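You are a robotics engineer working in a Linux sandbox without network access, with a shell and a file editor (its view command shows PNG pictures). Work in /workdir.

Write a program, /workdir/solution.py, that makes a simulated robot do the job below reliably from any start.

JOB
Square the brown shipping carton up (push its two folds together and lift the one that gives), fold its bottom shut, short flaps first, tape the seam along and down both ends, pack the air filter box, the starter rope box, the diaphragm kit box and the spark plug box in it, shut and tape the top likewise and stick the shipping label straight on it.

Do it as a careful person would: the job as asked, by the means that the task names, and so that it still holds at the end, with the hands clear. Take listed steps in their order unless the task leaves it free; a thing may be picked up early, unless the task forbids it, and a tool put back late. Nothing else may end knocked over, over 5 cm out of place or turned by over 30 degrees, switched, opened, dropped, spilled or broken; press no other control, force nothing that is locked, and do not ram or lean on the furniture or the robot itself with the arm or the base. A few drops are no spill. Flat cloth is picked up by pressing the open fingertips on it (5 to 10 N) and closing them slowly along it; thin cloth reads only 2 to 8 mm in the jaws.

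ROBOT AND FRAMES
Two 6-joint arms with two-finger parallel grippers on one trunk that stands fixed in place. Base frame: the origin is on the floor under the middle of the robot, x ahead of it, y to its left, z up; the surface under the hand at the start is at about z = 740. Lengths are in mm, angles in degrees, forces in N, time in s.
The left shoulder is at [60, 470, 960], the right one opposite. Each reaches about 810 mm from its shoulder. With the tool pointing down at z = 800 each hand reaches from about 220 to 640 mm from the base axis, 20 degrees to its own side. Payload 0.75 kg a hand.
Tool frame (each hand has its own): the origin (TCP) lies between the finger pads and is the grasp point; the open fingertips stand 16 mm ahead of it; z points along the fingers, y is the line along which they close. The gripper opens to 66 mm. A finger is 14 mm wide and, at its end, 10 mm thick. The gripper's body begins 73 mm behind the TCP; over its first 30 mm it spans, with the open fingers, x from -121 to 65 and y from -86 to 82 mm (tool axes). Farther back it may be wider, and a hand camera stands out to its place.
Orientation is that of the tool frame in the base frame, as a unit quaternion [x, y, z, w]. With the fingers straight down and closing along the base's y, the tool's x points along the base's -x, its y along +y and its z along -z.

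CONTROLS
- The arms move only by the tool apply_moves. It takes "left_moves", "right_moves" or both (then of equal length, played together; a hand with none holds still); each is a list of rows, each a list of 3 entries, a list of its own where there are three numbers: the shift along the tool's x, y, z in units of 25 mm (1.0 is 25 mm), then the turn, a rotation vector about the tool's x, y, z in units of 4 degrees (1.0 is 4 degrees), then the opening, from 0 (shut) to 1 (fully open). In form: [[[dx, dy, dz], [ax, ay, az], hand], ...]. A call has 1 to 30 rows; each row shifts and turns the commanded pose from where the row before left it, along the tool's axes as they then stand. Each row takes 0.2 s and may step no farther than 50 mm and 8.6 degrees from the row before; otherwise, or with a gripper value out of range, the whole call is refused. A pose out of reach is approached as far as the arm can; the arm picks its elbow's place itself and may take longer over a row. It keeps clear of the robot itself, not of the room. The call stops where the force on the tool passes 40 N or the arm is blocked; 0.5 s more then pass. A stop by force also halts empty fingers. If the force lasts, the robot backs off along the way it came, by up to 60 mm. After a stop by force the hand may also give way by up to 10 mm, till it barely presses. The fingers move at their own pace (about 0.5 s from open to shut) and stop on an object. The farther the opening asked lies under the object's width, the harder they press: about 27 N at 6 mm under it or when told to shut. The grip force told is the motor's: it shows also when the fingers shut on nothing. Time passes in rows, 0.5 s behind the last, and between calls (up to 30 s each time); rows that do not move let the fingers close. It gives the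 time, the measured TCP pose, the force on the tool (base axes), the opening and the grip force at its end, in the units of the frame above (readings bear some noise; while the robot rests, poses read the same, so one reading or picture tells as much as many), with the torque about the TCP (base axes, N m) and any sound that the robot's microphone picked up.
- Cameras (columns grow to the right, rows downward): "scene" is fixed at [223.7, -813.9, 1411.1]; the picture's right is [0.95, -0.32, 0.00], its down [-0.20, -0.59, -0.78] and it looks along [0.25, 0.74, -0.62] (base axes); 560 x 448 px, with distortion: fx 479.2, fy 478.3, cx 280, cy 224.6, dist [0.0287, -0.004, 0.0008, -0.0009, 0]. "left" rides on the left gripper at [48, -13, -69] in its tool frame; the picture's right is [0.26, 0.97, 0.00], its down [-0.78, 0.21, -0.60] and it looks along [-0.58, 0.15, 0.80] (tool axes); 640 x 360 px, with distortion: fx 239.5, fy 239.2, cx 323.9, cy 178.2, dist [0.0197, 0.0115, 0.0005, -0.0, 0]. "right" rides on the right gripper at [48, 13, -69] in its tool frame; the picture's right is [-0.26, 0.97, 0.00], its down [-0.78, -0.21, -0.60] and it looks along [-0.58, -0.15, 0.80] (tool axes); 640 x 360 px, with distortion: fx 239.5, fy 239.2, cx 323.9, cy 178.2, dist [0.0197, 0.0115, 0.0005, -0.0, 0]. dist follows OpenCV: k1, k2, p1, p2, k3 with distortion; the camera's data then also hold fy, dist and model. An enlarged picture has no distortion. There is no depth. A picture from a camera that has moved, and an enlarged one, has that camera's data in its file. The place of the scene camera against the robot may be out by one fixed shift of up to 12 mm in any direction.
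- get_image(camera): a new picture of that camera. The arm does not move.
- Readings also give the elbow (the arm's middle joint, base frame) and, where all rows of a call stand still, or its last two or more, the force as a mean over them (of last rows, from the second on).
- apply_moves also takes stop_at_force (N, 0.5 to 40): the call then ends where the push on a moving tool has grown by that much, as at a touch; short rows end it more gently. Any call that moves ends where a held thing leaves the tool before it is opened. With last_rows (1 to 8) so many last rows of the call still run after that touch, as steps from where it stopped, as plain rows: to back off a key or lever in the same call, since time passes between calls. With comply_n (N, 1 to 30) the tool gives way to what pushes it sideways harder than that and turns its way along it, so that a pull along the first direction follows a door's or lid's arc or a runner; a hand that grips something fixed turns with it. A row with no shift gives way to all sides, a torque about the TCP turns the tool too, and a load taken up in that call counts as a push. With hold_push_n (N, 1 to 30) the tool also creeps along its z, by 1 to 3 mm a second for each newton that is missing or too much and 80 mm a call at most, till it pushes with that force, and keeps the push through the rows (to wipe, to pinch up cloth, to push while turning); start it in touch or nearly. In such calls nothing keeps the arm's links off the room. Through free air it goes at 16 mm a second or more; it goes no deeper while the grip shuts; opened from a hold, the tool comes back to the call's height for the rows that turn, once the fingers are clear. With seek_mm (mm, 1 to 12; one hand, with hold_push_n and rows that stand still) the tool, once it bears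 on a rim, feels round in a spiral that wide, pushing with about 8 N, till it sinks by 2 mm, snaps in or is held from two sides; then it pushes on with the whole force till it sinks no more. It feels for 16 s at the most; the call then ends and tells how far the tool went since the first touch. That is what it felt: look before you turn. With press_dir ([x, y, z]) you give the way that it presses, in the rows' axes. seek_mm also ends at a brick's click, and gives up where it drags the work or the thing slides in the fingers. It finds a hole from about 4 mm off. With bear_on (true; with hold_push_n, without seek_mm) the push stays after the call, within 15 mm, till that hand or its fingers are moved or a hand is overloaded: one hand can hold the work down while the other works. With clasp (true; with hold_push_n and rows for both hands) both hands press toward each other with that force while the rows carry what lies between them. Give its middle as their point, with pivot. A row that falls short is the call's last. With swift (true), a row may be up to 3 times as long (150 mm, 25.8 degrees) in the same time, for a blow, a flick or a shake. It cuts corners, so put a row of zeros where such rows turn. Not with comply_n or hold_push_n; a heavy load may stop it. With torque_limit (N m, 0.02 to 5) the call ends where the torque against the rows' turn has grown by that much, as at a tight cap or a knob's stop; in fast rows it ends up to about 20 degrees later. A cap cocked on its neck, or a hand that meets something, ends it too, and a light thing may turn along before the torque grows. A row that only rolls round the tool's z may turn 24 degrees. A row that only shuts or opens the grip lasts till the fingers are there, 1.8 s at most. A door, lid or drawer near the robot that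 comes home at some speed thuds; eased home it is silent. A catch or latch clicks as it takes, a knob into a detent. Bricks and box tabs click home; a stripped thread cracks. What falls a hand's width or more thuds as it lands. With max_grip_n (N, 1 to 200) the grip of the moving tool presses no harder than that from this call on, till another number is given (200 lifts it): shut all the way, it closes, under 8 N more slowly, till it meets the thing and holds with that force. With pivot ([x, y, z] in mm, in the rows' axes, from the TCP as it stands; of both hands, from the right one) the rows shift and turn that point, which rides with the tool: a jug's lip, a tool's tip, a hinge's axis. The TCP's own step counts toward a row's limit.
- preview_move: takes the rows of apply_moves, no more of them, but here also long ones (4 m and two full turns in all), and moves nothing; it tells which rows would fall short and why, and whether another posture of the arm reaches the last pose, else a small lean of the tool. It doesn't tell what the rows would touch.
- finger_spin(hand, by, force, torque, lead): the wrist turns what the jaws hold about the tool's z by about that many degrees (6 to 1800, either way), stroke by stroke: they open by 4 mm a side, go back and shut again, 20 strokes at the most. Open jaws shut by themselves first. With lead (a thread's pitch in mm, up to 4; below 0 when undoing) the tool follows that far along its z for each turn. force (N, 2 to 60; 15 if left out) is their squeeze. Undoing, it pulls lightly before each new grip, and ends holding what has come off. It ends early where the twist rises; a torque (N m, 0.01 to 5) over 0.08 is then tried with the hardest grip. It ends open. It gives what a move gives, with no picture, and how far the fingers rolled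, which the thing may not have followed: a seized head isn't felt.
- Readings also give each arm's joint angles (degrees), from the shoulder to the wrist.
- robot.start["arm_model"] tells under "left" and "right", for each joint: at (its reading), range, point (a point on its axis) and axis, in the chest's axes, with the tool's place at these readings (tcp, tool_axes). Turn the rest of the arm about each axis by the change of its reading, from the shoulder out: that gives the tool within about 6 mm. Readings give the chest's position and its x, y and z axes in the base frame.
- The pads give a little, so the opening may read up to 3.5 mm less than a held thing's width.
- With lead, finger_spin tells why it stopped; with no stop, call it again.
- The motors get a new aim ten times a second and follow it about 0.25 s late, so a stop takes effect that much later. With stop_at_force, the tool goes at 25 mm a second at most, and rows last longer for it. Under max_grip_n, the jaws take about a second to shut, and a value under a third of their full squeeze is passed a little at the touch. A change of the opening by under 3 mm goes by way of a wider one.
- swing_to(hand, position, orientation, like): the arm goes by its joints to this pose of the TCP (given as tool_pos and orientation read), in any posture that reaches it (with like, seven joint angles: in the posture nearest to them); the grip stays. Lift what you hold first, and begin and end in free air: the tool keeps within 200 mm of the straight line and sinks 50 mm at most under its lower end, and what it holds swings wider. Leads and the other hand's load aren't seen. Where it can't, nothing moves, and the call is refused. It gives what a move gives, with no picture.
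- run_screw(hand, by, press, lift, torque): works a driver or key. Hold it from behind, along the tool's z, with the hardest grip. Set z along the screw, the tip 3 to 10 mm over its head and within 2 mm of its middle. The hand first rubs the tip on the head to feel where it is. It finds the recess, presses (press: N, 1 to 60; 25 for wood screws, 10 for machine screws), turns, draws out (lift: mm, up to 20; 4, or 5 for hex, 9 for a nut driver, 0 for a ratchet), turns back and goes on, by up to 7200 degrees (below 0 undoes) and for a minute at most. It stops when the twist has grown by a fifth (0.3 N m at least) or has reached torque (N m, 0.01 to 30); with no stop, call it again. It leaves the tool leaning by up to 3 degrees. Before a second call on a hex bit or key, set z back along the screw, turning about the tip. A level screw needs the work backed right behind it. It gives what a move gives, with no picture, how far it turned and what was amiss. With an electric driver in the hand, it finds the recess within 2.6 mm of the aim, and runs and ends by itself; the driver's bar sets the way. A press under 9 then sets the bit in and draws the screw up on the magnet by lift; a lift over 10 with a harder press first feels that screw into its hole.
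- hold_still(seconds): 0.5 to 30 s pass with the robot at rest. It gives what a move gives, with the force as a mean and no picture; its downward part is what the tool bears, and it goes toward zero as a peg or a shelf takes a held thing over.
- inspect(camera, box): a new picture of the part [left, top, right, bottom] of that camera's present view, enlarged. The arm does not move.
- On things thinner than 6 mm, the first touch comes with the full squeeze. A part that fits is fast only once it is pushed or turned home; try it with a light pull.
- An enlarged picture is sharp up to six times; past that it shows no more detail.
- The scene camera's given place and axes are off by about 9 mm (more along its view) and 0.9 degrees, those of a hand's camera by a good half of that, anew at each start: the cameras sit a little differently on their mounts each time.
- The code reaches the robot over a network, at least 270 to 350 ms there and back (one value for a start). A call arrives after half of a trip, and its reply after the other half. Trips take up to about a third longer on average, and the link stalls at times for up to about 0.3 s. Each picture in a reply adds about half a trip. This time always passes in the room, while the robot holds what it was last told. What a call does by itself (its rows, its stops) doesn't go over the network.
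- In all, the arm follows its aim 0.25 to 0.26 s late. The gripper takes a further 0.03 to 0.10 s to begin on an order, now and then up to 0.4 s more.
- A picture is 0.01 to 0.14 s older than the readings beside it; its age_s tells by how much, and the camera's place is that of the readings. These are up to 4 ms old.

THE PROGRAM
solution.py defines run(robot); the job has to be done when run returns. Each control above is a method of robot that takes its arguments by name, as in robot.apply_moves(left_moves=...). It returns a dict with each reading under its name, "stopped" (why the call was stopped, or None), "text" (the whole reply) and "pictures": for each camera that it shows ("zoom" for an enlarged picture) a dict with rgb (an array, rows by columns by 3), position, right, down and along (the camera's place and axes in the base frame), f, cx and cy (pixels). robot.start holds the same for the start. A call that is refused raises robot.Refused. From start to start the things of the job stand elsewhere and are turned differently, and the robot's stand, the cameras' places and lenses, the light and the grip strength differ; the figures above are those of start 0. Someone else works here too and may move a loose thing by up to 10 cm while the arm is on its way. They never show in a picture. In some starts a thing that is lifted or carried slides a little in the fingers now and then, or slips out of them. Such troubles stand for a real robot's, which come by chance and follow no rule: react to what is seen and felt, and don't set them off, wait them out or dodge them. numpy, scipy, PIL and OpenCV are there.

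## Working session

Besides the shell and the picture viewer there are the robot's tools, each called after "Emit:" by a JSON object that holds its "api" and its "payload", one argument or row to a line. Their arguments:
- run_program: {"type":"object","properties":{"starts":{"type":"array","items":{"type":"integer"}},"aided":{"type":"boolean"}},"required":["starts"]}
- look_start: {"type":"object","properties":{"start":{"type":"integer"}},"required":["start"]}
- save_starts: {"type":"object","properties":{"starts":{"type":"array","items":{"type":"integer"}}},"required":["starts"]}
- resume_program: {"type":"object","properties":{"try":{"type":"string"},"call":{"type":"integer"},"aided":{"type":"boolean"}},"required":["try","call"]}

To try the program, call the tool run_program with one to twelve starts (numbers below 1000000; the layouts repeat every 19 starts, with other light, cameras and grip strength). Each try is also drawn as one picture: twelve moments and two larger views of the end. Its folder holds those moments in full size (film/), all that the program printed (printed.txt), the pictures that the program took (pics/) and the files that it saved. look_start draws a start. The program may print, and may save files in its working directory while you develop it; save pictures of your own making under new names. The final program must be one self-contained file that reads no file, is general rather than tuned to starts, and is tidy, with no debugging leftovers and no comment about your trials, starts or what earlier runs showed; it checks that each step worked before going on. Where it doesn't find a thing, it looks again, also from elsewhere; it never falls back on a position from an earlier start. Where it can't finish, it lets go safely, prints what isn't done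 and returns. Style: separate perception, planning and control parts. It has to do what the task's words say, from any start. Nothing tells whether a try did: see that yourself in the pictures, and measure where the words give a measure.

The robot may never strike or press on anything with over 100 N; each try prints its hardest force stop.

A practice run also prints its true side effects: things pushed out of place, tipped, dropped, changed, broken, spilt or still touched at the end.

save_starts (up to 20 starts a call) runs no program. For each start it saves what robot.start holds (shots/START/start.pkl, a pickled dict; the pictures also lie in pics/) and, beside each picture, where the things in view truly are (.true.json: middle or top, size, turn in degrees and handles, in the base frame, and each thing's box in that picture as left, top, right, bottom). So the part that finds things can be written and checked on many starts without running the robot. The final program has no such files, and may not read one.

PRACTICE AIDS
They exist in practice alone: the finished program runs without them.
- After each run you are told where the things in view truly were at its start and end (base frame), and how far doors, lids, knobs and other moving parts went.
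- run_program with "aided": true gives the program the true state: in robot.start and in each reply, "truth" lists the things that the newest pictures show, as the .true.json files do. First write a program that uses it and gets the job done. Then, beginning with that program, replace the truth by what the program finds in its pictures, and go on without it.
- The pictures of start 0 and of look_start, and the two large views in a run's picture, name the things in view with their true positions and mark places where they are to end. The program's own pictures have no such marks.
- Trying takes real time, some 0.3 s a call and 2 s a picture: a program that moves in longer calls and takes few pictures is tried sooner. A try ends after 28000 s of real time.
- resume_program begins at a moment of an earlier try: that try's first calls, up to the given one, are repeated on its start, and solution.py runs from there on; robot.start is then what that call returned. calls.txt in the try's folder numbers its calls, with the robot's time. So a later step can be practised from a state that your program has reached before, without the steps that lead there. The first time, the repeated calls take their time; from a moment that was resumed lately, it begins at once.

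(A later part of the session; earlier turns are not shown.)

```bash
cd /workdir; sed -n 380,760p src/f_job.py
```

```text
        """With both hands on the carton, raises it so far past square that it springs back to square."""
        front, first, last = self.carton.front, self.carton.corner, self.overbend
        stages = [(corner, np.interp(corner, (20, 32, 44, 56), (12, 8, 5, 4)), np.interp(corner, (20, 32, 44, 56), (5, 4, 2, 0)), 0, 0)
                  for corner in np.linspace(first, last, int(last - first) // 4 + 1)[1:]]
        for _, part in itertools.groupby(stages, key=lambda stage: stage[0] <= 55):
            self.press_folds(front, *part)
        self.carton = Carton.lying(front, 86)
        self.press_folds(front, *[(corner, 0, 0, 0, 0) for corner in np.linspace(last, 95, 14)])
        self.rig.move(left=[front @ bracing(95, 15)], right=[front @ raising(95, 45)], step=3)
        self.rig.left.contact = TIP * UP
        self.see_carton(shear=15)

    def square_up(self):
        if self.carton:
            self.see_carton(guesses=[Carton.lying(self.carton.front, corner) for corner in (2, 20, 40, 60, 86)], shear=15)
            if self.carton.corner < 10:
                self.flat, self.carton = self.carton.front, None
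        if self.flat:
            self.place_flat()
            self.lift_fold()
            self.bend_past_square()
        for _ in range(3):
            front, corner = self.carton.front, self.carton.corner
            if corner >= SQUARE:
                return
            self.overbend = min(self.overbend + min(89 - corner, 8), MOST_OVERBEND)
            self.reach_folds(front, corner, 20)
            self.press_folds(front, (corner, 0, 0, 0, 20), (corner, 0, 0, 0, 0), step=8)
            self.bend_past_square()
        if self.carton.corner < SQUARE - 5:
            raise Failure("the carton springs back")

    # ---- Carrying the carton ----

    def carry(self, x, y, yaw, roll):
        """Clasps the carton by its end walls and sets it down at that place, rolled so. False if the arms cannot."""
        rig, carton = self.rig, self.carton
        goal = Carton.resting(x, y, yaw, roll, carton.flaps)
        path = carry_path(carton, goal.pose)
        plans = {hand: plan_clasp(rig.arms[hand], carton, path, self.space("carton")) for hand in HANDS}
        if None in plans.values():
            return False

        def stations(poses, back=0.0, force=0.0):
            return {hand: [(pose @ hold.shifted(-back * SIDE[hand] * X), SIDE[hand] * force * pose.rot[:, 0]) for pose in poses]
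                    for hand, (hold, _) in plans.items()}

        for hand, (_, posture) in plans.items():
            self.go(hand, posture, CLASP_OPENING)
        rig.settle(*HANDS)
        self.expect_carton(*HANDS)
        rig.move(**stations([carton.pose], 2), step=10)
        rig.move(**stations([carton.pose] * 2, 0, CLASP_FORCE))
        self.carton = carton.moved(goal.pose)
        rig.move(**stations(path, 0, CLASP_FORCE))
        rig.move(**stations([goal.pose], 2))
        rig.move(**stations([goal.pose], 30), step=10)
        self.see_carton()
        return True

    def bring(self, x, y, yaw, roll):
        """Carries the carton to that place, if need be by way of one that is easy for both arms."""
        if not (self.carry(x, y, yaw, roll) or self.carry(*EASY_SPOT, self.carton.roll) and self.carry(x, y, yaw, roll)):
            raise Failure("the hands cannot carry the carton to its place")

    def bring_to_seal(self, roll):
        """Stands the carton where both arms reach for shutting and taping it."""
        spot = plan_sealing(self.rig.arms, roll, self.carton.flaps, self.space("carton"))
        if spot is None:
            raise Failure("there is no room to tape the carton")
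        aim = vec(*spot)
        for _ in range(4):
            at = self.carton.standing
            if abs(self.carton.roll) == roll and all(can_seal(self.rig.arms, at @ drift) for drift in SEALING_DRIFTS):
                return
            self.bring(*aim, roll)
            aim -= 0.6 * np.clip(vec(*self.carton.pose.pos[:2], self.carton.pose.yaw) - spot, -12, 12)
        raise Failure("the carton does not come to stand where it can be taped")

    def turn_upright(self):
        """Turns the carton over in two quarter turns, and ends where it is packed."""
        self.see_carton()
        if abs(self.carton.roll) == 180:
            self.bring(*TURNING_SPOT, -90)
        self.bring(*PACKING_SPOT, 0)

    # ---- Flaps ----

    def shut_short_flaps(self):
        """Both hands fold the short flaps; the left one stays and holds them."""
        rig, at = self.rig, self.carton.standing
        self.go("left", at @ folding_left(-18).shifted(35 * UP), FULL_OPENING)
        self.go("right", at @ folding_right(-18).shifted(35 * UP), 0)
        rig.settle(*HANDS)
        self.expect_carton("left")
        angles = range(-18, 103, 10)
        rig.move(left=[at @ folding_left(a) for a in angles], right=[at @ folding_right(a) for a in angles], step=12)
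        rig.move(left=[at @ holding_short(18)], step=5)
        rig.move(right=[at @ folding_right(102).shifted(by) for by in (vec(20, 0, 20), vec(110, 0, 70))], step=15)
        self.carton.set_upper(left=100.0, right=100.0)

    def shut_long_flaps(self):
        """The right hand folds the near flap, then the left the far one, and it stays and holds both."""
        rig, at, flaps = self.rig, self.carton.standing, self.carton.upper_flaps()

        def stroke(folding, out, first, force):
            pushes = [(a, min(1, (a - first) / 15) * (-out * cosd(a - 10) - UP * sind(a - 10))) for a in np.linspace(first, 90, 14)]
            return [(at @ folding(a), FOLD_FORCE * at.rot @ way) for a, way in pushes] + [(at @ folding(90), -force * UP)]

        first = min(self.carton.flaps[flaps["near"]], 0) - 18
        self.go("right", at @ folding_near(first).shifted(-25 * Y), FULL_OPENING, vec(70, 30, 70, -39, 70, 0))
        rig.move(right=stroke(folding_near, -Y, first, 12), step=12)
        self.carton.set_upper(left=90.0, right=90.0, near=90.0)
        first = min(self.carton.flaps[flaps["far"]], 0) - 18
        rig.move(left=[at @ holding_short(-20), at @ holding_short(-70).shifted(-40 * X), at @ holding_short(-100).shifted(-90 * X)], step=15)
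        rig.move(left=[at @ folding_far(first).shifted(vec(-40, 10, 60)), at @ folding_far(first).shifted(vec(-40, 10, 0))],
                 openings={"left": STRADDLE})
        rig.move(left=stroke(folding_far, Y, first, HOLD_FORCE), step=12)
        self.carton.set_upper(far=90.0)
        rig.move(right=[at @ folding_near(90).shifted(by) for by in (vec(0, -10, 10), vec(0, -50, 60))], step=15)

    def spread_long_flaps(self):
        """Bends both long flaps outward, so that a hand can reach into the carton."""
        rig, at = self.rig, self.carton.standing
        for hand in HANDS:
            self.go(hand, at @ spreading(hand, 15).shifted(50 * UP), 0)
        rig.settle(*HANDS)
        angles = [*range(15, -91, -10), -80, -60, -40]
        rig.move(**{hand: [at @ spreading(hand, a) for a in angles] for hand in HANDS}, step=12)
        rig.move(**{hand: [at @ spreading(hand, -15).shifted(50 * UP)] for hand in HANDS})
        self.carton.set_upper(near=-35.0, far=-35.0)

    # ---- Tape ----

    def lift_gun(self):
        rig, arm = self.rig, self.rig.right
        for _ in range(3):
            self.see_gun()
            grip = self.gun @ GUN_GRIP
            self.go("right", grip.advanced(-70), FULL_OPENING)
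            rig.settle("right")
            if not gone_from(rig.look("right"), [self.gun @ part for part in gun_reds()]):
                break
        rig.move(right=[grip], step=15)
        rig.grip("right", 0, rows=5)
        self.gun_in_hand, self.gun_home = GUN_GRIP.inv(), self.gun_home or self.gun
        self.expect_gun()
        arm.contact, arm.load = self.gun_in_hand @ ROLLER, self.gun_in_hand @ gun_points()
        arm.weight = self.gun_in_hand @ GUN_MASS_CENTRE, GUN_WEIGHT
        self.gun = None
        rig.move(right=[grip.shifted(30 * UP)], step=10)
        rig.move(right=[grip.shifted(110 * UP)])
        self.expect_gun()

    def expect_gun(self):
        if not self.holds("right", 2 * HANDLE_HALF[1] + 2):
            raise Failure("the tape gun is not in the hand")

    def take_gun(self):
        """Takes the gun up, and if it slips, takes it up again; the left hand stays as it is."""
        self.persist(self.lift_gun, functools.partial(self.free_hand, "right"))

    def forget_gun(self, place):
        arm = self.rig.right
        arm.contact, arm.load, arm.weight = TIP * UP, (), None
        self.gun, self.gun_in_hand = place, None

    def put_gun_back(self):
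        rig, place = self.rig, self.gun_home @ self.gun_in_hand.inv()
        self.go("right", place.shifted(90 * UP))
        rig.settle("right")
        rig.move(right=[place.shifted(15 * UP)])
        rig.move(right=[place], step=4)
        self.forget_gun(self.gun_home)
        rig.grip("right", 50)
        rig.move(right=[place.advanced(-70)])

    def tape_seam(self):
        """Rolls one strip up the right wall, along the seam and down the left wall, and cuts it."""
        rig, arm, at = self.rig, self.rig.right, self.carton.standing
        plan = plan_taping(arm, at, self.gun_in_hand)
        if plan is None:
            raise Failure("the tape gun cannot reach round the carton")
        first, (skew, last) = FIRST_TILT, plan

        def key(x, z, tilt, skew=0.0, push=np.zeros(3)):
            return at @ gun_at(x, z, tilt, skew) @ self.gun_in_hand.inv(), at.rot @ push

        def roller():
            return at.inv() @ arm.touch

        side, lid = ROLLER_SIDE, ROLLER_LID
        low, press = LID - TAPE_LEG, -WALL_FORCE * X
        self.go("right", key(side + 30, low + 25, first, skew)[0], like=TAPING_START)
        rig.move(right=[key(side + 18, low, first, skew)])
        rig.settle("right")
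        rig.move(right=[key(side, low, first, skew), key(side, low, first, skew, press)], step=5)
        wall = roller()[0]
        rig.move(right=[key(wall, low, first, skew, press), key(wall, LID - 5, first, skew, press)], step=6)

        press = -SEAM_FORCE * UP
        rig.move(right=[key(side, LID, first, skew, -1.5 * X), key(side - 4, lid + 6, first + 5, skew), key(END - 15, lid + 3, -8, skew / 2)], step=6)
        rig.move(right=[key(END - 17, lid - 3, -8, skew / 2), key(END - 22, lid - 3, -8, skew / 2, press)], step=6)
        top = roller()[2]
        rig.move(right=[key(END - 24, top, -8, skew / 2, press), key(30, top, 0, 0, press)], step=8)
        if roller()[0] > 80:
            raise Failure("the tape gun is stuck on the carton")
        rig.move(left=[at @ folding_far(90).shifted(15 * UP), at @ holding_aside().shifted(20 * UP)], openings={"left": 0})
        rig.move(left=[(at @ holding_aside(), -4 * UP), (at @ holding_aside(), -HOLD_FORCE * UP)], step=6)
        rig.move(right=[key(-END + 35, top, 22, 0, press)], step=8)
        top = roller()[2]
        rig.move(right=[key(-END, top, 32, 0, press), key(-side + 2, top - 2, last - 8, 0, press / 3), key(-side, top - 16, last - 2)], step=6, turn=4)

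        press = WALL_FORCE * X
        rig.move(right=[key(-side + 6, top - 18, last), key(-side + 8, top - 18, last, 0, press)], step=6)
        wall, low = roller()[0] - 4, top - ROLLER_RADIUS - TAPE_LEG
        rig.move(right=[key(wall, top - 20, last, 0, press), key(wall, low, last, 0, press)], step=6, partly=True)
        rig.move(right=[arm.goal, arm.goal.shifted(at.rot @ (-10 * X))], step=4, partly=True)
        rig.move(left=[at @ holding_aside().shifted(by) for by in (vec(0, 0, 0), vec(0, 8, 10), vec(-15, 45, 45))], step=12)
        self.rest("left")
        way = [arm.aim] + gun_exit(arm.aim)
        rig.play({"right": [q for a, b in zip(way, way[1:]) for q in joint_line("right", a, b, step=25)]})

    def check_tape(self):
        views, at = self.see_carton(), self.carton.standing
        stretches = {"seam": (np.linspace((-100, 0, LID), (100, 0, LID), 21), UP),
                     "left end": (np.linspace((-END, 0, LID - 8), (-END, 0, LID - 26), 7), -X),
                     "right end": (np.linspace((END, 0, LID - 8), (END, 0, LID - 26), 7), X)}
        for name, (points, normal) in stretches.items():
            share = tape_share(views, at @ points, at.rot @ normal, at.rot @ Y)
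            if share is not None and share < 0.5:
                raise Failure(f"the tape is missing on the {name}")

    def seal(self, roll):
        """Shuts and tapes the end that is up when the carton is rolled so."""
        self.see_carton()
        self.bring_to_seal(roll)
        self.shut_short_flaps()
        self.shut_long_flaps()
        self.see_carton(("right",))
        self.take_gun()
        self.tape_seam()
        self.put_gun_back()
        self.check_tape()

    # ---- The label ----

    def peel_label(self):
        rig, arm = self.rig, self.rig.right
        self.rest("left")
        self.label = self.search("the label", functools.partial(find_label, near=self.label.pos), [self.label.pos], ("right",), 250)
        plan = plan_pinch(arm, self.label, self.space("feeder"))
        if plan is None:
            raise Failure("the right hand cannot reach the label")
        roll, posture = plan
        path = peeling(self.label, roll)
        self.go("right", path[0].advanced(-40), 50, like=posture)
        rig.settle("right")
        rig.move(right=path[:1], step=8)
        rig.grip("right", 0, rows=5)
        self.label_roll, arm.load = roll, HELD_LABEL
        rig.move(right=path[1:-1], step=5)
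        rig.move(right=path[-1:], step=10)

    def dab(self, places, lane=LABEL_LANE, stay=False):
        """The left hand presses the label on at these places along the lid."""
        at, press, keys = self.carton.standing, -DAB_FORCE * UP, []
        for x in places:
            up, down = at @ dabbing(x, 7, lane), at @ dabbing(x, 0, lane)
            keys += [up, up, down, (down, press), (down, press), down, up]
        self.rig.move(left=keys[:-2] if stay else keys)

    def lay_label(self):
        """The right hand lays the label along the lid, and the left one presses it on and takes it over."""
        rig, at = self.rig, self.carton.standing

        def held(*places):
            return [at @ laying(self.label_roll, x, height) for x, height in places]

        self.go("left", at @ dabbing(-130, 70), 40)
        self.go("right", held((35, 100))[0], like=rig.right.aim)
        rig.settle("right")
        self.expect_carton("left")
        rig.move(right=held((35, 66), (47, 45), (56, 18)), step=6)
        rig.move(left=[at @ dabbing(-48, 25)])
        rig.settle("left")
        self.dab((-48, -37, -26, -15, 5), stay=True)
        rig.grip("right", 10, rows=3)
        self.label_roll, rig.right.load, retreat = None, (), held((70, 18), (95, 22), (140, 70))
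        rig.move(right=retreat[:2], step=5)
        rig.move(right=retreat[2:])
        rig.move(left=[at @ dabbing(5), at @ dabbing(5, 7), at @ dabbing(10, 20)])
        self.dab(range(16, 53, 9))
        rig.move(left=[at @ dabbing(40, 30), at @ dabbing(-100, 90)], step=10)

    def stick_label(self):
        self.see_carton()
        if np.abs(vec(*self.carton.pose.pos[:2], self.carton.pose.yaw) - LABELLING_SPOT).max() > 20:
            self.bring(*LABELLING_SPOT, 0)
        self.peel_label()
        self.lay_label()

    def check_label(self):
        self.see_carton()
        at = self.carton.standing
        lid = at @ (LID * UP)
        label = self.search("the label on the carton", functools.partial(find_label, near=lid, level=lid[2] + 2), [lid], HANDS, 280)
        if abs(wrap(label.yaw - at.yaw, 90)) > 6:
            raise Failure("the label is askew")

    # ---- Mishaps ----

    def free_hand(self, hand):
        """Gets a hand clear after a mishap. It keeps what it holds, and what it has lost is looked for under it."""
        rig, arm = self.rig, self.rig.arms[hand]
        if hand == "left" and self.box_in_hand and not self.holds("left", 2 * self.box_in_hand[1][1]):
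            self.lose_box(*self.box_in_hand[:2])
        if hand == "right" and self.gun_in_hand and not self.holds("right", 2 * HANDLE_HALF[1] + 2):
            gun = arm.pose @ self.gun_in_hand
            self.forget_gun(on_table(*gun.pos[:2], gun.yaw, GUN_LEVEL))
        if not (self.box_in_hand if hand == "left" else self.gun_in_hand or self.label_roll):
            arm.contact = TIP * UP
            rig.grip(hand, min(max(arm.opening, arm.width + 8), FULL_OPENING), rows=2)
        if self.space().clearance(arm, arm.aim) < 25:
            back = arm.goal.advanced(-15).shifted(10 * UP)
            rig.move(**{hand: [back, back.shifted(50 * UP)]}, step=10, partly=True)

    def recover(self):
        """Gets both hands clear after a mishap, with what they hold put down."""
        for hand in HANDS:
            with contextlib.suppress(Failure):
                self.free_hand(hand)
        if self.box_in_hand:
            self.put_box_down()
        self.rest("left")
        if self.gun_in_hand:
            self.put_gun_back()
        self.rest("right")

    def persist(self, step, recover=None, tries=3):
        """Does a step, and after a mishap gets clear and tries it again."""
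        for tries_left in reversed(range(tries)):
            try:
                return step()
            except Failure as failure:
                print(f"Mishap: {failure}.")
                with contextlib.suppress(Failure):
                    (recover or self.recover)()
                if not tries_left:
                    raise

    def steps(self):
        """The job's steps in their order, each with what it gets done."""
        return [("calibrating the arms", self.calibrate_arms),
                ("finding the things", self.survey),
                ("making room", self.clear_boxes),
                ("squaring the carton up", self.square_up),
                ("shutting and taping the bottom", functools.partial(self.seal, 180)),
                ("turning the carton upright", self.turn_upright),
                ("opening the top wide", self.spread_long_flaps),
                *((f"packing the {name}", functools.partial(self.pack, name)) for name in BOXES),
                ("shutting and taping the top", functools.partial(self.seal, 0)),
                ("sticking the label on", self.stick_label),
                ("checking the label", self.check_label),
                ("getting the hands clear", functools.partial(self.rest, *HANDS))]


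def run(robot):
    job = Job(Rig(robot))
    steps = job.steps()
    for k, (_, step) in enumerate(steps):
        try:
            job.persist(step)
        except Failure:
            print("Not done: " + "; ".join(name for name, _ in steps[k:]) + ".")
            return
    print("Done: the carton is packed, taped and labelled.")
```

```bash
cd /workdir; cat dev/full.py; for k in 19 21 23 24; do echo "=== $k"; grep -v "^roller" runs/063_start$k/notes.txt | cut -c1-220 | tail -32; done
```

```text
"""dev driver: real perception, truth only for the log"""
from h import *
import h,traceback
def thing_err(T,n,P,per=180):
    t=T.get(n)
    return '?' if t is None or P is None else f"{P.pos[0]-t['centre'][0]:.0f},{P.pos[1]-t['centre'][1]:.0f},{wrap(P.yaw-t['yaw'],per):.0f}"
class Dev(Job):
    def say(s,*a):
        rb=s.rig.robot
        with open('notes.txt','a') as f: print(f"[{rb.n} t{s.rig.reply['t']:.0f} c{time.process_time():.0f}]",*a,file=f)
    def truth(s,tag,look=True):
        rb=s.rig.robot
        if not rb.truth: return s.say(tag,s.carton and tell(s.carton),heard(s.rig))
        if look: rb.get_image(camera='scene')
        T=rb.truth; o=[]
        try:
            c=true_carton(s.rig,False)
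            if s.carton: o+=['true',tell(c),'err',(s.carton.pose.pos-c.pose.pos).round(),round(wrap(s.carton.pose.yaw-c.pose.yaw),1)]
            elif s.flat: o+=['flat',c.front.pos[:2].round(),round(c.front.yaw),'c',round(c.corner),'err',(s.flat.pos-c.front.pos)[:2].round(),round(wrap(s.flat.yaw-c.front.yaw),1)]
        except Exception as e: o+=['no carton']
        s.say(tag,*o,heard(s.rig))
    def things(s,tag):
        T=s.rig.robot.truth
        s.say(tag,*[f"{n[:3]}{b[0].pos[:2].round().astype(int)}{b[0].yaw:.0f}({thing_err(T,n,b[0])})" for n,b in s.boxes.items()],'gun',thing_err(T,'red tape gun',s.gun,360),'label',thing_err(T,'shipping label',s.label))
def wrapm(name,kind):
    def f(s,*a,**k):
        try: r=getattr(Job,name)(s,*a,**k)
        except Failure as e:
            s.say('FAIL in',name,e); raise
        tag=name+' '+' '.join(str(np.round(x)) if isinstance(x,(int,float,np.ndarray)) else x[:3] if isinstance(x,str) else '' for x in a[:4])
        if kind=='c': s.truth(tag)
        elif kind=='n': s.truth(tag,False)
        elif kind=='t': s.things(tag)
        elif kind=='r': s.say(tag,r)
        return r
    setattr(Dev,name,f)
for n in 'calibrate_arms slide_flat lift_fold shut_short_flaps shut_long_flaps spread_long_flaps tape_seam lift_gun put_gun_back peel_label lay_label recover pack'.split(): wrapm(n,'c')
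for n in 'see_carton see_flat carry check_tape check_label'.split(): wrapm(n,'n')
for n in 'survey see_box see_gun drag_box put_box_down'.split(): wrapm(n,'t')
for n in 'press_folds take_box'.split(): wrapm(n,'r')
_look=Rig.look
def look(rig,hand):
    v=_look(rig,hand); os.makedirs('views',exist_ok=True); keep(f'views/{rig.robot.n:04d}',v,rig); return v
Rig.look=look
def slim(v):
    v.__dict__.pop('masks',None); return v
def drive(robot,first=None,last=99,cls=Dev,before=None):
    rig,st=begin(robot,'*' if first is None else first); job=cls(rig); k0=0
    if st: vars(job).update(st['job']); k0=st.get('k',0)
    if before: before(job)
    steps=job.steps()
    for k in range(k0,min(last+1,len(steps))):
        job.say('==',k,steps[k][0])
        try: job.persist(steps[k][1])
        except Failure: print('NOT DONE from',k,steps[k][0]); break
        except Exception: print(traceback.format_exc()[-900:]); break
        state={a:b for a,b in vars(job).items() if a!='rig'}
        if k>0: state.pop('views',None)
        else: state['views']=[slim(v) for v in job.views]
        import io,contextlib
        with contextlib.redirect_stdout(io.StringIO()): checkpoint(rig,f's{k+1}',job=state,k=k+1)
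        job.say('CK',f's{k+1}','call',rig.robot.n)
    else: print('steps done to',k)
    return job
def save_state(job,name,k):
    state={a:b for a,b in vars(job).items() if a not in('rig','views')}
    checkpoint(job.rig,name,job=state,k=k)
def true_gun(rig,at):
    """roller (x,y,z) and tilt in the standing carton's axes"""
    g=rig.robot.truth['red tape gun']; c=at.inv()@np.array(g['centre'],float); d=c-at.inv()@np.array(g['handles'][0],float)
    tilt=np.degrees(np.arctan2(d[0],-d[2]))-bearing(-HANDLE); P=Pose(c,gun_at(0,0,tilt).rot); return P@ROLLER,tilt,np.degrees(np.arcsin(d[1]/94))
def watch(job):
    rig=job.rig; mv=rig.move
    def move(**k):
        mv(**k)
        if 'right' in k and job.gun_in_hand:
            rig.robot.get_image(camera='scene'); at=job.carton.standing
            try: ta=true_carton(rig,False).standing
            except Exception: ta=at
            r,t,sk=true_gun(rig,ta); G=at.inv()@rig.right.pose@job.gun_in_hand; b=G@ROLLER
            job.say(f"  roller true{r.round()} t{t:.0f} s{sk:.0f}{'' if 'red tape gun' in rig.robot.fresh else '?'} bel{b.round()} t{np.degrees(np.arctan2(G.rot[0,0],-G.rot[2,0])):.0f} w{rig.right.width}",heard(rig))
    rig.move=move
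def unwatch(job): job.rig.__dict__.pop('move',None)
def ends(job,tag):
    at=job.carton.standing; rig=job.rig
    for hand in HANDS:
        p=at@vec(-SIDE[hand]*END,0,15); arm=rig.arms[hand]
        q=next(viewpoints(arm,p,230,bearing(SIDE[hand]*at.rot[:,0]),32,job.space(arms=True)),None)
        if q is None: continue
        try: job.go(hand,q,FULL_OPENING)
        except Failure: continue
        v=rig.look(hand); c=np.clip(v.project(p),(110,62),(530,298))
        z=rig.robot.inspect(camera=hand,box=[int(c[0]-107),int(c[1]-60),int(c[0]+107),int(c[1]+60)])['pictures']['zoom']['rgb']
        cv2.imwrite(f'end_{tag}_{hand}.png',np.asarray(z)[::-1,::-1,::-1]); job.rest(hand)

class Probe(Dev):
    def tape_seam(s):
        s.rig.robot.get_image(camera='scene'); s.rig.look('right'); watch(s)
        try: super().tape_seam()
        finally: unwatch(s)
        s.rig.robot.get_image(camera='scene'); s.rig.look('right')
    def check_tape(s):
        try: super().check_tape()
        finally: ends(s,'top' if s.carton.roll==0 else 'bot')
START=int(os.getcwd().split('start')[-1]) if 'start' in os.getcwd() else -1
=== 19
[160 t346 c27] see_carton  true K[ 401 -124  818] y-74 Z[55 16] c79 B[0 -0 0 0] T[0 -0 0 0] err [-3.  2. -0.] -0.3 
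[166 t363 c27] press_folds    255.3645636790202
[167 t368 c27] press_folds     184.63976212837932
[168 t371 c27] press_folds     234.15766232613532
[173 t386 c29] see_carton  true K[ 401 -121  818] y-74 Z[55 16] c87 B[0 -0 0 0] T[0 -0 0 0] err [-2.  2. -0.] 0.1 
[174 t388 c29] CK s4 call 174
[174 t388 c29] == 4 shutting and taping the bottom
[178 t391 c30] see_carton  true K[ 401 -121  818] y-74 Z[55 16] c87 B[0 -0 0 0] T[0 -0 0 0] err [-2.  1. -0.] 0.0 
[201 t449 c39] see_carton  true K[413 -30 866] y-64 Z[0 0] c90 B[0 -0 0 0] T[0 -0 1 0] err [-3.  2.  1.] 0.3 
[201 t449 c39] carry 412.0 -28.0 -62.0 180 true K[413 -30 866] y-64 Z[0 0] c90 B[0 -0 0 0] T[0 -0 1 0] err [-3.  2.  1.] 0.3 
[209 t471 c40] shut_short_flaps  true K[417 -31 866] y-67 Z[0 0] c87 B[111 93 -2 -2] T[0 -0 2 -1] err [-7.  3.  1.] 3.4 
[217 t502 c41] shut_long_flaps  true K[414 -31 866] y-67 Z[0 0] c87 B[90 90 90 90] T[0 -0 4 -2] err [-4.  3.  1.] 3.0 
[219 t506 c42] see_carton  true K[414 -31 866] y-67 Z[0 0] c87 B[90 90 90 90] T[0 -0 4 -2] err [-1.  1.  1.] 0.9 
[221 t510 c42] see_gun  spa[310 290]0(-6,1,0) sta[410 310]90(-3,1,0) dia[500 300]0(-8,0,0) air[600 290]90(-4,-1,1) gun -5,2,1 label -6,1,0
[230 t522 c42] lift_gun  true K[415 -31 866] y-67 Z[0 0] c87 B[90 90 90 90] T[0 -0 4 -2] err [-1.  0.  1.] 0.8 
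[235 t532 c43]   roller true[143.  50.  10.] t-26 s12 bel[142.   0.   6.] t-25 w21.6 
[237 t534 c43]   roller true[128.  49.   6.] t-24 s12 bel[120.   2.   7.] t-27 w22.2 
[239 t537 c43]   roller true[127.  47.  39.] t-22 s10 bel[109.  -1.  48.] t-28 w23.1 
[241 t542 c43]   roller true[97. 43. 68.] t-8 s5 bel[97.  0. 68.] t-8 w21.6 
[243 t544 c43]   roller true[94. 43. 66.] t-8 s5 bel[97.  3. 64.] t-7 w21.6 
[245 t548 c43]   roller true[38. 42. 65.] t1 s6 bel[40.  2. 64.] t2 w21.6 
[249 t559 c43]   roller true[-44.  42.  65.] t28 s3 bel[-55.   6.  62.] t25 w22.5 
[251 t566 c43]   roller true[-61.  49.  90.] t61 s-1 bel[-88.  20.  67.] t53 w23.6 
[253 t568 c43]   roller true[-61.  45.  88.] t62 s-1 bel[-70.  17.  81.] t61 w22.0 
[255 t574 c43]   roller true[-18.  40.  65.] t65 s-0 bel[-25.  16.  59.] t65 w21.9 
[257 t576 c44]   roller true[-18.  42.  68.] t68 s-2 bel[-46.  17.  37.] t58 w24.5 
[259 t580 c44] FAIL in tape_seam stopped in row 8 (right hand): the held thing left the tool; the commanded pose is now the measured one
[266 t599 c44] recover  true K[ 328 -244  866] y-39 Z[0 0] c90 B[87 87 52 52] T[0 -0 1 -1] err [ 85. 213.   1.] -26.9 258:thud
[278 t638 c77] FAIL in see_carton the carton was not found
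[283 t662 c77] recover  true K[ 328 -244  866] y-39 Z[0 0] c90 B[87 87 52 52] T[0 -0 1 -1] err [ 85. 213.   1.] -26.9 
[295 t699 c110] FAIL in see_carton the carton was not found
[300 t725 c110] recover  true K[ 328 -244  866] y-39 Z[0 0] c90 B[87 87 52 52] T[0 -0 1 -1] err [ 85. 213.   1.] -26.9 
=== 21
[104 t216 c21] see_box dia dia[617  84]91(-2,7,1) air[300 320]90(-6,3,2) spa[280 440]90(-5,16,1) sta[390 310]90(-3,5,1) gun 5,7,2 label 2,5,2
[113 t235 c23] see_box dia dia[487 191]92(-3,5,1) air[300 320]90(-6,3,2) spa[280 440]90(-5,16,1) sta[390 310]90(-3,5,1) gun 5,7,2 label 2,5,2
[113 t235 c23] drag_box dia dia[487 191]92(-3,5,1) air[300 320]90(-6,3,2) spa[280 440]90(-5,16,1) sta[390 310]90(-3,5,1) gun 5,7,2 label 2,5,2
[118 t244 c23] see_box dia  dia[486 192]92(-4,6,1) air[300 320]90(-6,3,2) spa[280 440]90(-5,16,1) sta[390 310]90(-3,5,1) gun 5,7,2 label 2,5,2
[122 t251 c23] take_box dia  True
[128 t262 c24] put_box_down  air[300 320]90(-6,3,2) spa[280 440]90(-5,16,1) sta[390 310]90(-3,5,1) dia[350 430]90(-6,8,1) gun 5,7,2 label 2,5,2
[129 t263 c24] CK s3 call 129
[129 t263 c24] == 3 squaring the carton up
[131 t266 c24] see_flat  flat [403. -22.] -111 c 2 err [1. 4.] 1.3 
[139 t281 c25] press_folds    385.18271841850236
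[140 t282 c25] press_folds     372.1216983448354
[141 t286 c25] press_folds     365.3919276877594
[142 t286 c25] lift_fold  true K[382 -84 772] y-111 Z[ 53 -21] c22 B[0 -0 0 0] T[0 -0 0 0] err [-1. -0. -3.] 1.5 
[143 t288 c25] press_folds     336.6899791153047
[144 t294 c25] press_folds     179.70492947394436
[145 t297 c25] press_folds     233.45099127089503
[150 t313 c27] see_carton  true K[395 -40 818] y-111 Z[ 53 -21] c79 B[0 -0 0 0] T[0 -0 0 0] err [ 2.  3. -0.] 1.2 
[158 t331 c28] press_folds    255.98783236960907
[159 t336 c28] FAIL in press_folds stopped in row 15 (right hand): the force on the tool passed its limit at 40 N (the readings are from after the stop); the commanded pose is now the measured one
[168 t354 c28] recover  true K[416  68 819] y-110 Z[ 54 -20] c91 B[-0 -0 0 0] T[-0 -0 1 0] err [ -19. -105.   -2.] 0.2 
[172 t361 c56] see_carton  true K[416  68 819] y-110 Z[ 54 -20] c91 B[-0 -0 0 0] T[-0 -0 1 0] err [-1.  4. -0.] 1.1 
[173 t391 c56] CK s4 call 173
[173 t391 c56] == 4 shutting and taping the bottom
[177 t395 c58] see_carton  true K[416  68 819] y-110 Z[ 54 -20] c91 B[-0 -0 0 0] T[-0 -0 1 0] err [ 0.  4. -0.] 1.1 
[183 t420 c69] FAIL in carry right hand out of reach, approached as far as the arm can: row 1 (row 1: the arm would meet the robot's body; short by 8.0 mm and 1.0 degrees)
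[190 t438 c71] recover  true K[416  68 819] y-110 Z[ 54 -20] c91 B[-0 -0 0 0] T[-0 -0 1 0] err [ 0.  4. -0.] 1.1 
[194 t445 c72] see_carton  true K[416  68 819] y-110 Z[ 54 -20] c91 B[-0 -0 0 0] T[-0 -0 1 0] err [-0.  4. -0.] 1.1 
[200 t468 c80] FAIL in carry right hand out of reach, approached as far as the arm can: row 1 (row 1: the arm would meet the robot's body; short by 9.0 mm and 2.0 degrees)
[207 t485 c82] recover  true K[416  68 819] y-110 Z[ 54 -20] c91 B[-0 -0 0 0] T[-0 -0 1 0] err [-0.  4. -0.] 1.1 
[211 t493 c83] see_carton  true K[416  68 819] y-110 Z[ 54 -20] c91 B[-0 -0 0 0] T[-0 -0 1 0] err [ 0.  4. -0.] 1.1 
[217 t516 c92] FAIL in carry right hand out of reach, approached as far as the arm can: row 1 (row 1: the arm would meet the robot's body; short by 7.0 mm and 1.0 degrees)
[224 t533 c94] recover  true K[416  68 819] y-110 Z[ 54 -20] c91 B[-0 -0 0 0] T[-0 -0 1 0] err [ 0.  4. -0.] 1.1 
=== 23
[704 t1539 c162] see_carton  true K[389 -40 792] y-68 Z[0 0] c87 B[90 90 90 90] T[90 90 90 90] err [ 6. -0.  0.] 0.2 
[706 t1543 c162] see_gun  gun 8,1,1 label 7,0,1
[713 t1552 c162] lift_gun  true K[389 -40 792] y-68 Z[0 0] c87 B[90 90 90 90] T[90 90 90 90] err [ 6. -0.  0.] 0.2 
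[718 t1562 c163]   roller true[141.   2.   6.] t-16 s1 bel[143.   3.   6.] t-15 w21.5 
[723 t1567 c163]   roller true[124.   2.   2.] t-14 s0 bel[117.  -1.   6.] t-16 w22.7 722:rip
[725 t1571 c163]   roller true[124.   1.  41.] t-11 s0 bel[103.  -2.  52.] t-18 w23.4 724:snap, rip, snap, rip, rip
[727 t1575 c163]   roller true[98.  1. 69.] t-9 s1 bel[98.  0. 71.] t-8 w21.7 
[729 t1576 c163]   roller true[90.  4. 64.] t-9 s2 bel[94.  4. 66.] t-8 w21.8 728:rip
[731 t1580 c163]   roller true[34.  3. 64.] t-0 s1 bel[37.  1. 67.] t1 w21.7 730:rip, rip
[735 t1591 c163]   roller true[-74.   5.  63.] t22 s0 bel[-73.   3.  67.] t23 w21.7 734:rip, rip, rip
[737 t1598 c163]   roller true[-125.    2.   53.] t49 s1 bel[-127.    3.   57.] t50 w21.7 736:rip, rip
[739 t1600 c163]   roller true[-128.    9.   31.] t44 s2 bel[-108.    7.   55.] t54 w24.2 738:rip
[741 t1603 c163]   roller true[-128.    8.  -11.] t43 s1 bel[-101.    7.   19.] t55 w24.9 740:rip, snap, rip
[743 t1605 c163]   roller true[-148.    5.  -14.] t41 s2 bel[-121.    3.   12.] t52 w24.5 
[748 t1625 c164] tape_seam  true K[389 -40 792] y-68 Z[0 0] c87 B[90 90 90 90] T[90 90 90 90] err [ 6. -0.  0.] 0.3 746:snap
[758 t1642 c164] put_gun_back  true K[389 -40 792] y-68 Z[0 0] c87 B[90 90 90 90] T[90 90 90 90] err [ 6. -0.  0.] 0.3 
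[762 t1649 c165] see_carton  true K[389 -40 792] y-68 Z[0 0] c87 B[90 90 90 90] T[90 90 90 90] err [6. 1. 0.] 0.4 
[762 t1649 c165] check_tape  true K[389 -40 792] y-68 Z[0 0] c87 B[90 90 90 90] T[90 90 90 90] err [6. 1. 0.] 0.4 
[771 t1667 c166] CK s12 call 771
[771 t1667 c166] == 12 sticking the label on
[775 t1674 c167] see_carton  true K[389 -40 792] y-68 Z[0 0] c87 B[90 90 90 90] T[90 90 90 90] err [6. 1. 0.] 0.3 
[797 t1719 c175] see_carton  true K[388 101 792] y-93 Z[0 0] c88 B[90 90 90 90] T[90 90 90 90] err [5. 0. 0.] 0.2 
[797 t1719 c175] carry 400 100 -90 0 true K[388 101 792] y-93 Z[0 0] c88 B[90 90 90 90] T[90 90 90 90] err [5. 0. 0.] 0.2 
[809 t1746 c177] peel_label  true K[388 102 792] y-93 Z[0 0] c88 B[90 90 90 90] T[90 90 90 90] err [5. 0. 0.] 0.2 
[830 t1795 c178] lay_label  true K[387  99 792] y-93 Z[0 0] c87 B[90 90 90 90] T[90 90 90 90] err [6. 3. 0.] 0.1 
[831 t1796 c178] CK s13 call 831
[831 t1796 c178] == 13 checking the label
[837 t1809 c179] see_carton  true K[387  99 792] y-93 Z[0 0] c87 B[90 90 90 90] T[90 90 90 90] err [5. 0. 0.] 0.4 
[839 t1812 c179] check_label  true K[387  99 792] y-93 Z[0 0] c87 B[90 90 90 90] T[90 90 90 90] err [5. 0. 0.] 0.4 
[840 t1814 c179] CK s14 call 840
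[840 t1814 c179] == 14 getting the hands clear
[843 t1822 c179] CK s15 call 843
=== 24
[464 t1000 c101] carry 420.0 -28.0 -62.0 0 true K[427 -30 792] y-64 Z[0 0] c88 B[90 90 90 90] T[-0 -0 -34 -32] err [-6.  0.  0.] -0.1 
[473 t1022 c102] shut_short_flaps  true K[432 -34 792] y-65 Z[0 0] c88 B[90 90 90 90] T[110 95 -34 -32] err [-11.   4.   0.] 1.0 
[481 t1052 c103] shut_long_flaps  true K[430 -33 792] y-64 Z[0 0] c88 B[90 90 90 90] T[90 90 90 90] err [-9.  3.  0.] 0.5 
[483 t1055 c104] see_carton  true K[430 -33 792] y-64 Z[0 0] c88 B[90 90 90 90] T[90 90 90 90] err [-6.  1.  0.] -0.0 
[485 t1059 c104] see_gun  gun -4,1,0 label -3,2,-0
[493 t1069 c104] lift_gun  true K[430 -33 792] y-64 Z[0 0] c88 B[90 90 90 90] T[90 90 90 90] err [-6.  1.  0.] -0.0 
[497 t1076 c104] FAIL in tape_seam stopped in row 21 (right hand): the held thing left the tool; the commanded pose is now the measured one
[503 t1091 c105] recover  true K[430 -32 792] y-64 Z[-1  0] c90 B[90 90 90 90] T[90 89 87 87] err [-6. -1.  1.] -0.3 
[507 t1098 c106] see_carton  true K[431 -31 792] y-65 Z[0 0] c88 B[90 90 90 90] T[89 89 53 53] err [-7.  0.  0.] -0.0 
[519 t1122 c107] shut_short_flaps  true K[441 -51 792] y-73 Z[0 0] c88 B[90 90 90 90] T[90 90 90 53] err [-17.  21.   0.] 7.5 
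[527 t1151 c108] shut_long_flaps  true K[442 -53 792] y-73 Z[0 0] c88 B[90 90 90 90] T[90 90 90 90] err [-18.  23.   0.] 7.5 
[529 t1154 c109] see_carton  true K[442 -53 792] y-73 Z[0 0] c88 B[90 90 90 90] T[90 90 90 90] err [-6.  0.  0.] 0.2 
[537 t1168 c110] FAIL in see_gun the tape gun was not found
[537 t1168 c110] FAIL in lift_gun the tape gun was not found
[546 t1182 c110] FAIL in see_gun the tape gun was not found
[546 t1182 c110] FAIL in lift_gun the tape gun was not found
[555 t1195 c111] FAIL in see_gun the tape gun was not found
[555 t1195 c111] FAIL in lift_gun the tape gun was not found
[562 t1210 c112] recover  true K[443 -53 792] y-73 Z[0 0] c88 B[90 90 90 90] T[89 89 53 53] err [-6. -0.  1.] 0.2 
[566 t1217 c113] see_carton  true K[443 -53 792] y-73 Z[0 0] c88 B[90 90 90 90] T[89 89 53 53] err [-6.  0.  0.] -0.0 
[587 t1262 c121] see_carton  true K[429 -26 792] y-63 Z[0 0] c88 B[90 90 90 90] T[89 89 53 53] err [-6.  1.  0.] -0.1 
[587 t1262 c121] carry 420.0 -28.0 -62.0 0 true K[429 -26 792] y-63 Z[0 0] c88 B[90 90 90 90] T[89 89 53 53] err [-6.  1.  0.] -0.1 
[599 t1285 c121] shut_short_flaps  true K[439 -47 792] y-66 Z[0 0] c88 B[90 90 90 90] T[90 90 90 53] err [-17.  22.   0.] 3.1 
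[607 t1314 c122] shut_long_flaps  true K[437 -43 792] y-64 Z[0 0] c88 B[90 90 90 90] T[90 90 90 90] err [-14.  18.   0.] 1.5 
[609 t1317 c122] see_carton  true K[437 -43 792] y-64 Z[0 0] c88 B[90 90 90 90] T[90 90 90 90] err [-6.  0.  0.] 0.1 
[617 t1331 c123] FAIL in see_gun the tape gun was not found
[617 t1331 c123] FAIL in lift_gun the tape gun was not found
[626 t1344 c125] FAIL in see_gun the tape gun was not found
[626 t1344 c125] FAIL in lift_gun the tape gun was not found
[635 t1358 c126] FAIL in see_gun the tape gun was not found
[635 t1358 c126] FAIL in lift_gun the tape gun was not found
[642 t1373 c126] recover  true K[437 -42 793] y-65 Z[1 0] c88 B[90 90 90 90] T[90 89 52 53] err [-7. -1. -0.] 0.7 
```

```bash
cd /workdir; cat dev/h.py | head -120; for k in 19 24 26 23; do echo == $k; grep -n "lift_gun\|tape_seam" runs/063_start$k/notes.txt | cut -c1-60; done; ls runs/063_start19/views | tr '\n' ' '
```

```text
"""development harness"""
import pickle,os,sys,time,glob
import numpy as np
np.set_printoptions(precision=1,suppress=True,linewidth=200)
import lib
from lib import *
DRY=False
class Counted:
    def __init__(s,robot,n=0):
        s._r=robot; s.heard=[]; s.n=n; s.start=robot.start; s.Refused=robot.Refused; s.truth={}; s._t(robot.start); s.log=open('log.txt','a')
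    def _t(s,r):
        for t in r.get('truth',[]) or []: s.truth[t['name'].replace('brown shipping carton ','').replace('brown shipping ','')]=t
        s.fresh={t['name'].replace('brown shipping carton ','').replace('brown shipping ','') for t in r.get('truth',[]) or []}
    def __getattr__(s,k):
        f=getattr(s._r,k)
        def g(**kw):
            s.n+=1; r=f(**kw); s._t(r)
            if 'left_tool_pos' in r:
                o={a:b for a,b in kw.items() if not a.endswith('_moves')}
                s.log.write(f"#{s.n} {k} {o} rows={[len(kw[a]) for a in kw if a.endswith('_moves')]} t={r['t']} L{r['left_tool_pos']} F{r['left_contact_force']} w{r['left_width']} R{r['right_tool_pos']} F{r['right_contact_force']} w{r['right_width']} stop={r['stopped']}\n")
                extra=[l for l in r['text'].split('\n') if not l.startswith(('left_','right_','chest','t:','truth')) and l.strip() and 'joints allow' not in l]
                if any('out of reach' in l for l in extra): print('SHORT',s.n,[l for l in extra if 'out of reach' in l][0][-110:])
                s.heard+=[f'{s.n}:'+l[7:] for l in extra if l.startswith('heard')]
                if extra: s.log.write('   '+' | '.join(extra)[:600]+'\n')
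            else: s.log.write(f"#{s.n} {k} {kw}\n")
            s.log.flush()
            return r
        return g
def checkpoint(rig,name,**state):
    rig.wait(0.5); rb=rig.robot; rig.robot=None; rep=rig.reply; rig.reply=None
    pickle.dump(dict(rig=rig,n=rb.n,t=rep['t'],state=state,truth=rb.truth),open(f'ck_{name}.pkl','wb')); rig.robot=rb; rig.reply=rep
    print('CK',name,os.path.basename(os.getcwd()),'call',rb.n,'t',rep['t'])
def begin(robot,name='*'):
    """fresh rig, or that of the checkpoint that matches the resumed moment"""
    if robot.start['t']<0.01: return Rig(Counted(robot)),None
    st=os.path.basename(os.getcwd()).split('_')[1]
    for f in sorted(glob.glob(f'/workdir/runs/*_{st}*/ck_{name}.pkl'),reverse=True):
        d=pickle.load(open(f,'rb'))
        if abs(d['t']-robot.start['t'])<40 and all(np.abs(d['rig'].arms[h].read.pos-robot.start[h+'_tool_pos']).max()<4.0 for h in HANDS):
            rig=d['rig']
            for a in rig.arms.values():
                for k,v in vars(Arm(a.hand,robot.start)).items(): a.__dict__.setdefault(k,v)
                if a.push is None: a.push=np.zeros(3)
            rig.sounds=[]
            rig.robot=Counted(robot,d['n']); rig.robot.truth={**d['truth'],**rig.robot.truth}; rig.take(robot.start); print('resumed',f[14:]); return rig,d['state']
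    raise SystemExit(f"no checkpoint at t={robot.start['t']}")
def keep(name,view,rig=None):
    sm=view.smooth; view.smooth=None; view.__dict__.pop("masks",None)
    if rig: view.truth={k:rig.robot.truth[k] for k in rig.robot.fresh}
    pickle.dump(view,open(name+'.view','wb')); view.smooth=sm; return view
def load(f):
    v=pickle.load(open(f,'rb')); v.smooth=cv2.GaussianBlur(v.rgb.astype(np.float32),(0,0),0.6); return v
def show(rig,tag='',hs=HANDS):
    for h in hs:
        a=rig.arms[h]; print(f"{tag} t={rig.reply['t']} {h[0]} p{a.pose.pos} d{a.pose.pos-a.goal.pos} r{rotvec_of(a.pose.rot@a.goal.rot.T)} F{a.force} w{a.width}",rig.reply['stopped'] or '')
def angles(rig):
    T=rig.robot.truth; o=[]
    for k in ('right wall','left wall','back wall'):
        if k in rig.robot.fresh: o.append(f"{k[0]}W={T[k]['now']:.0f}")
    for e in ('bottom','top'):
        o.append(e[0].upper()+'['+' '.join(f"{s[0]}{T[f'{s} {e} flap']['now']:.0f}" for s in ('left','right','front','back') if f'{s} {e} flap' in rig.robot.fresh)+']')
    c=T.get('carton')
    if c: o.append(f"c{[int(v) for v in c['centre']]} y{c['yaw']:.0f} t{c['tilt']}"+('' if 'carton' in rig.robot.fresh else '?'))
    return ' '.join(o)
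def zoom(rig,hand,v,p,half=53):
    c=v.project(p); c=np.clip(c,(half,half*9/16),(640-half,360-half*9/16)); return rig.look(hand,[c[0]-half,c[1]-half*9/16,c[0]+half,c[1]+half*9/16])
def gun_truth(rig):
    g=rig.robot.truth['red tape gun']; return g
def true_carton(rig,look=True):
    """carton from truth: any walls in view"""
    if look: rig.look('scene')
    T=rig.robot.truth; fr=rig.robot.fresh; pts=[]
    names={'front':'carton','left':'left wall','right':'right wall','back':'back wall'}
    th=[(180-T[n]['now'] if w=='back' else T[n]['now']) for w,n in names.items() if n in fr and w!='front']
    flaps={(w,e):T[f'{w} {en} flap']['now'] for w in WALLS for e,en in((BOTTOM,'bottom'),(TOP,'top')) if f'{w} {en} flap' in T}
    c=Carton(Pose(),np.mean(th) if th else 90,flaps); Pn=c.panels()
    for w,n in names.items():
        if n in fr: pts.append((Pn[w][0].pos,T[n]['centre']))
        for e,en in((BOTTOM,'bottom'),(TOP,'top')):
            n=f'{w} {en} flap'
            if n in fr: pts+= [(Pn[w,e][0].pos,T[n]['centre']),(c.flap(w,e).pos,T[n]['pivot'])]
    A,B=np.array(pts,float).transpose(1,0,2); R=Rotation.align_vectors(B-B.mean(0),A-A.mean(0))[0].as_matrix()
    c.pose=Pose(B.mean(0)-R@A.mean(0),R); c.rms=np.abs(c.pose@A-B).max(); return c
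def tell(c):
    R=c.pose.rot; return f"K{c.pose.pos.round().astype(int)} y{c.pose.yaw:.0f} Z{np.round(R[:2,2]*57.3).astype(int)} c{c.corner:.0f} "+' '.join(f"{'BT'[e>0]}[{' '.join(f'{c.flaps[w,e]:.0f}' for w in WALLS)}]" for e in(BOTTOM,TOP))
def heard(rig):
    h,rig.robot.heard=rig.robot.heard,[]; return ' '.join(h)
def cal14():
    d=pickle.load(open('/workdir/runs/056_start14/ck_lspot.pkl','rb')); C={h:d['rig'].arms[h].calibration for h in HANDS}; V={}
    for f in glob.glob('/workdir/runs/008_start14/*.view'):
        v=load(f); v.pose=C[v.hand].camera(v.told,v.read,v.joints); V[os.path.basename(f)[:-5]]=v
    return V
def dots(im,v,pts,col=(255,255,0),s=1):
    for p in v.project(np.reshape(pts,(-1,3))):
        if np.abs(p).max()<3000: cv2.circle(im,tuple(((p+.5)*s).astype(int).tolist()),1,col,-1)
def edges_of(pose,half,n=12):
    c=corners(np.asarray(half,float)); return pose@np.concatenate([np.linspace(c[i],c[i^k],n) for i in range(8) for k in(1,2,4) if i<i^k])
def sheet(ims,cols,size=None):
    if size: ims=[cv2.resize(i,size,interpolation=cv2.INTER_AREA) for i in ims]
    ims=list(ims)+[ims[0]*0]*(-len(ims)%cols); cv2.imwrite('/workdir/v/a.png',cv2.vconcat([cv2.hconcat(ims[k:k+cols]) for k in range(0,len(ims),cols)]))
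== 19
50:[230 t522 c42] lift_gun  true K[415 -31 866] y-67 Z[0 0] 
62:[259 t580 c44] FAIL in tape_seam stopped in row 8 (right 
== 24
52:[248 t540 c48] lift_gun  true K[417 -39 866] y-62 Z[0 0] 
64:[281 t610 c50] tape_seam  true K[419 -38 866] y-62 Z[0 0]
111:[493 t1069 c104] lift_gun  true K[430 -33 792] y-64 Z[0 
112:[497 t1076 c104] FAIL in tape_seam stopped in row 21 (ri
119:[537 t1168 c110] FAIL in lift_gun the tape gun was not f
121:[546 t1182 c110] FAIL in lift_gun the tape gun was not f
123:[555 t1195 c111] FAIL in lift_gun the tape gun was not f
132:[617 t1331 c123] FAIL in lift_gun the tape gun was not f
134:[626 t1344 c125] FAIL in lift_gun the tape gun was not f
136:[635 t1358 c126] FAIL in lift_gun the tape gun was not f
== 26
50:[231 t520 c50] lift_gun  true K[410 -31 866] y-63 Z[0 0] 
62:[266 t594 c52] tape_seam  true K[412 -29 866] y-63 Z[0 0]
109:[491 t1073 c97] lift_gun  true K[422 -29 792] y-64 Z[0 0
121:[524 t1147 c98] tape_seam  true K[422 -29 792] y-64 Z[0 
== 23
58:[252 t582 c83] lift_gun  true K[413 -34 866] y-62 Z[0 0] 
70:[286 t652 c84] tape_seam  true K[414 -34 866] y-62 Z[0 0]
80:[347 t781 c94] lift_gun  true K[428 -49 866] y-64 Z[0 0] 
92:[381 t852 c95] tape_seam  true K[427 -51 866] y-64 Z[0 0]
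104:[459 t1021 c110] lift_gun  true K[420 -47 866] y-62 Z[0 
116:[493 t1091 c112] tape_seam  true K[424 -51 866] y-62 Z[0
163:[713 t1552 c162] lift_gun  true K[389 -40 792] y-68 Z[0 
175:[748 t1625 c164] tape_seam  true K[389 -40 792] y-68 Z[0
0004.view 0006.view 0008.view 0011.view 0014.view 0016.view 0018.view 0020.view 0023.view 0026.view 0029.view 0031.view 0033.view 0038.view 0040.view 0042.view 0045.view 0047.view 0053.view 0070.view 0086.view 0100.view 0111.view 0115.view 0132.view 0141.view 0147.view 0148.view 0158.view 0160.view 0171.view 0173.view 0176.view 0178.view 0187.view 0188.view 0197.view 0201.view 0205.view 0219.view 0221.view 0225.view 0232.view 0268.view 0270.view 0272.view 0274.view 0276.view 0278.view 0285.view 0287.view 0289.view 0291.view 0293.view 0295.view 
```

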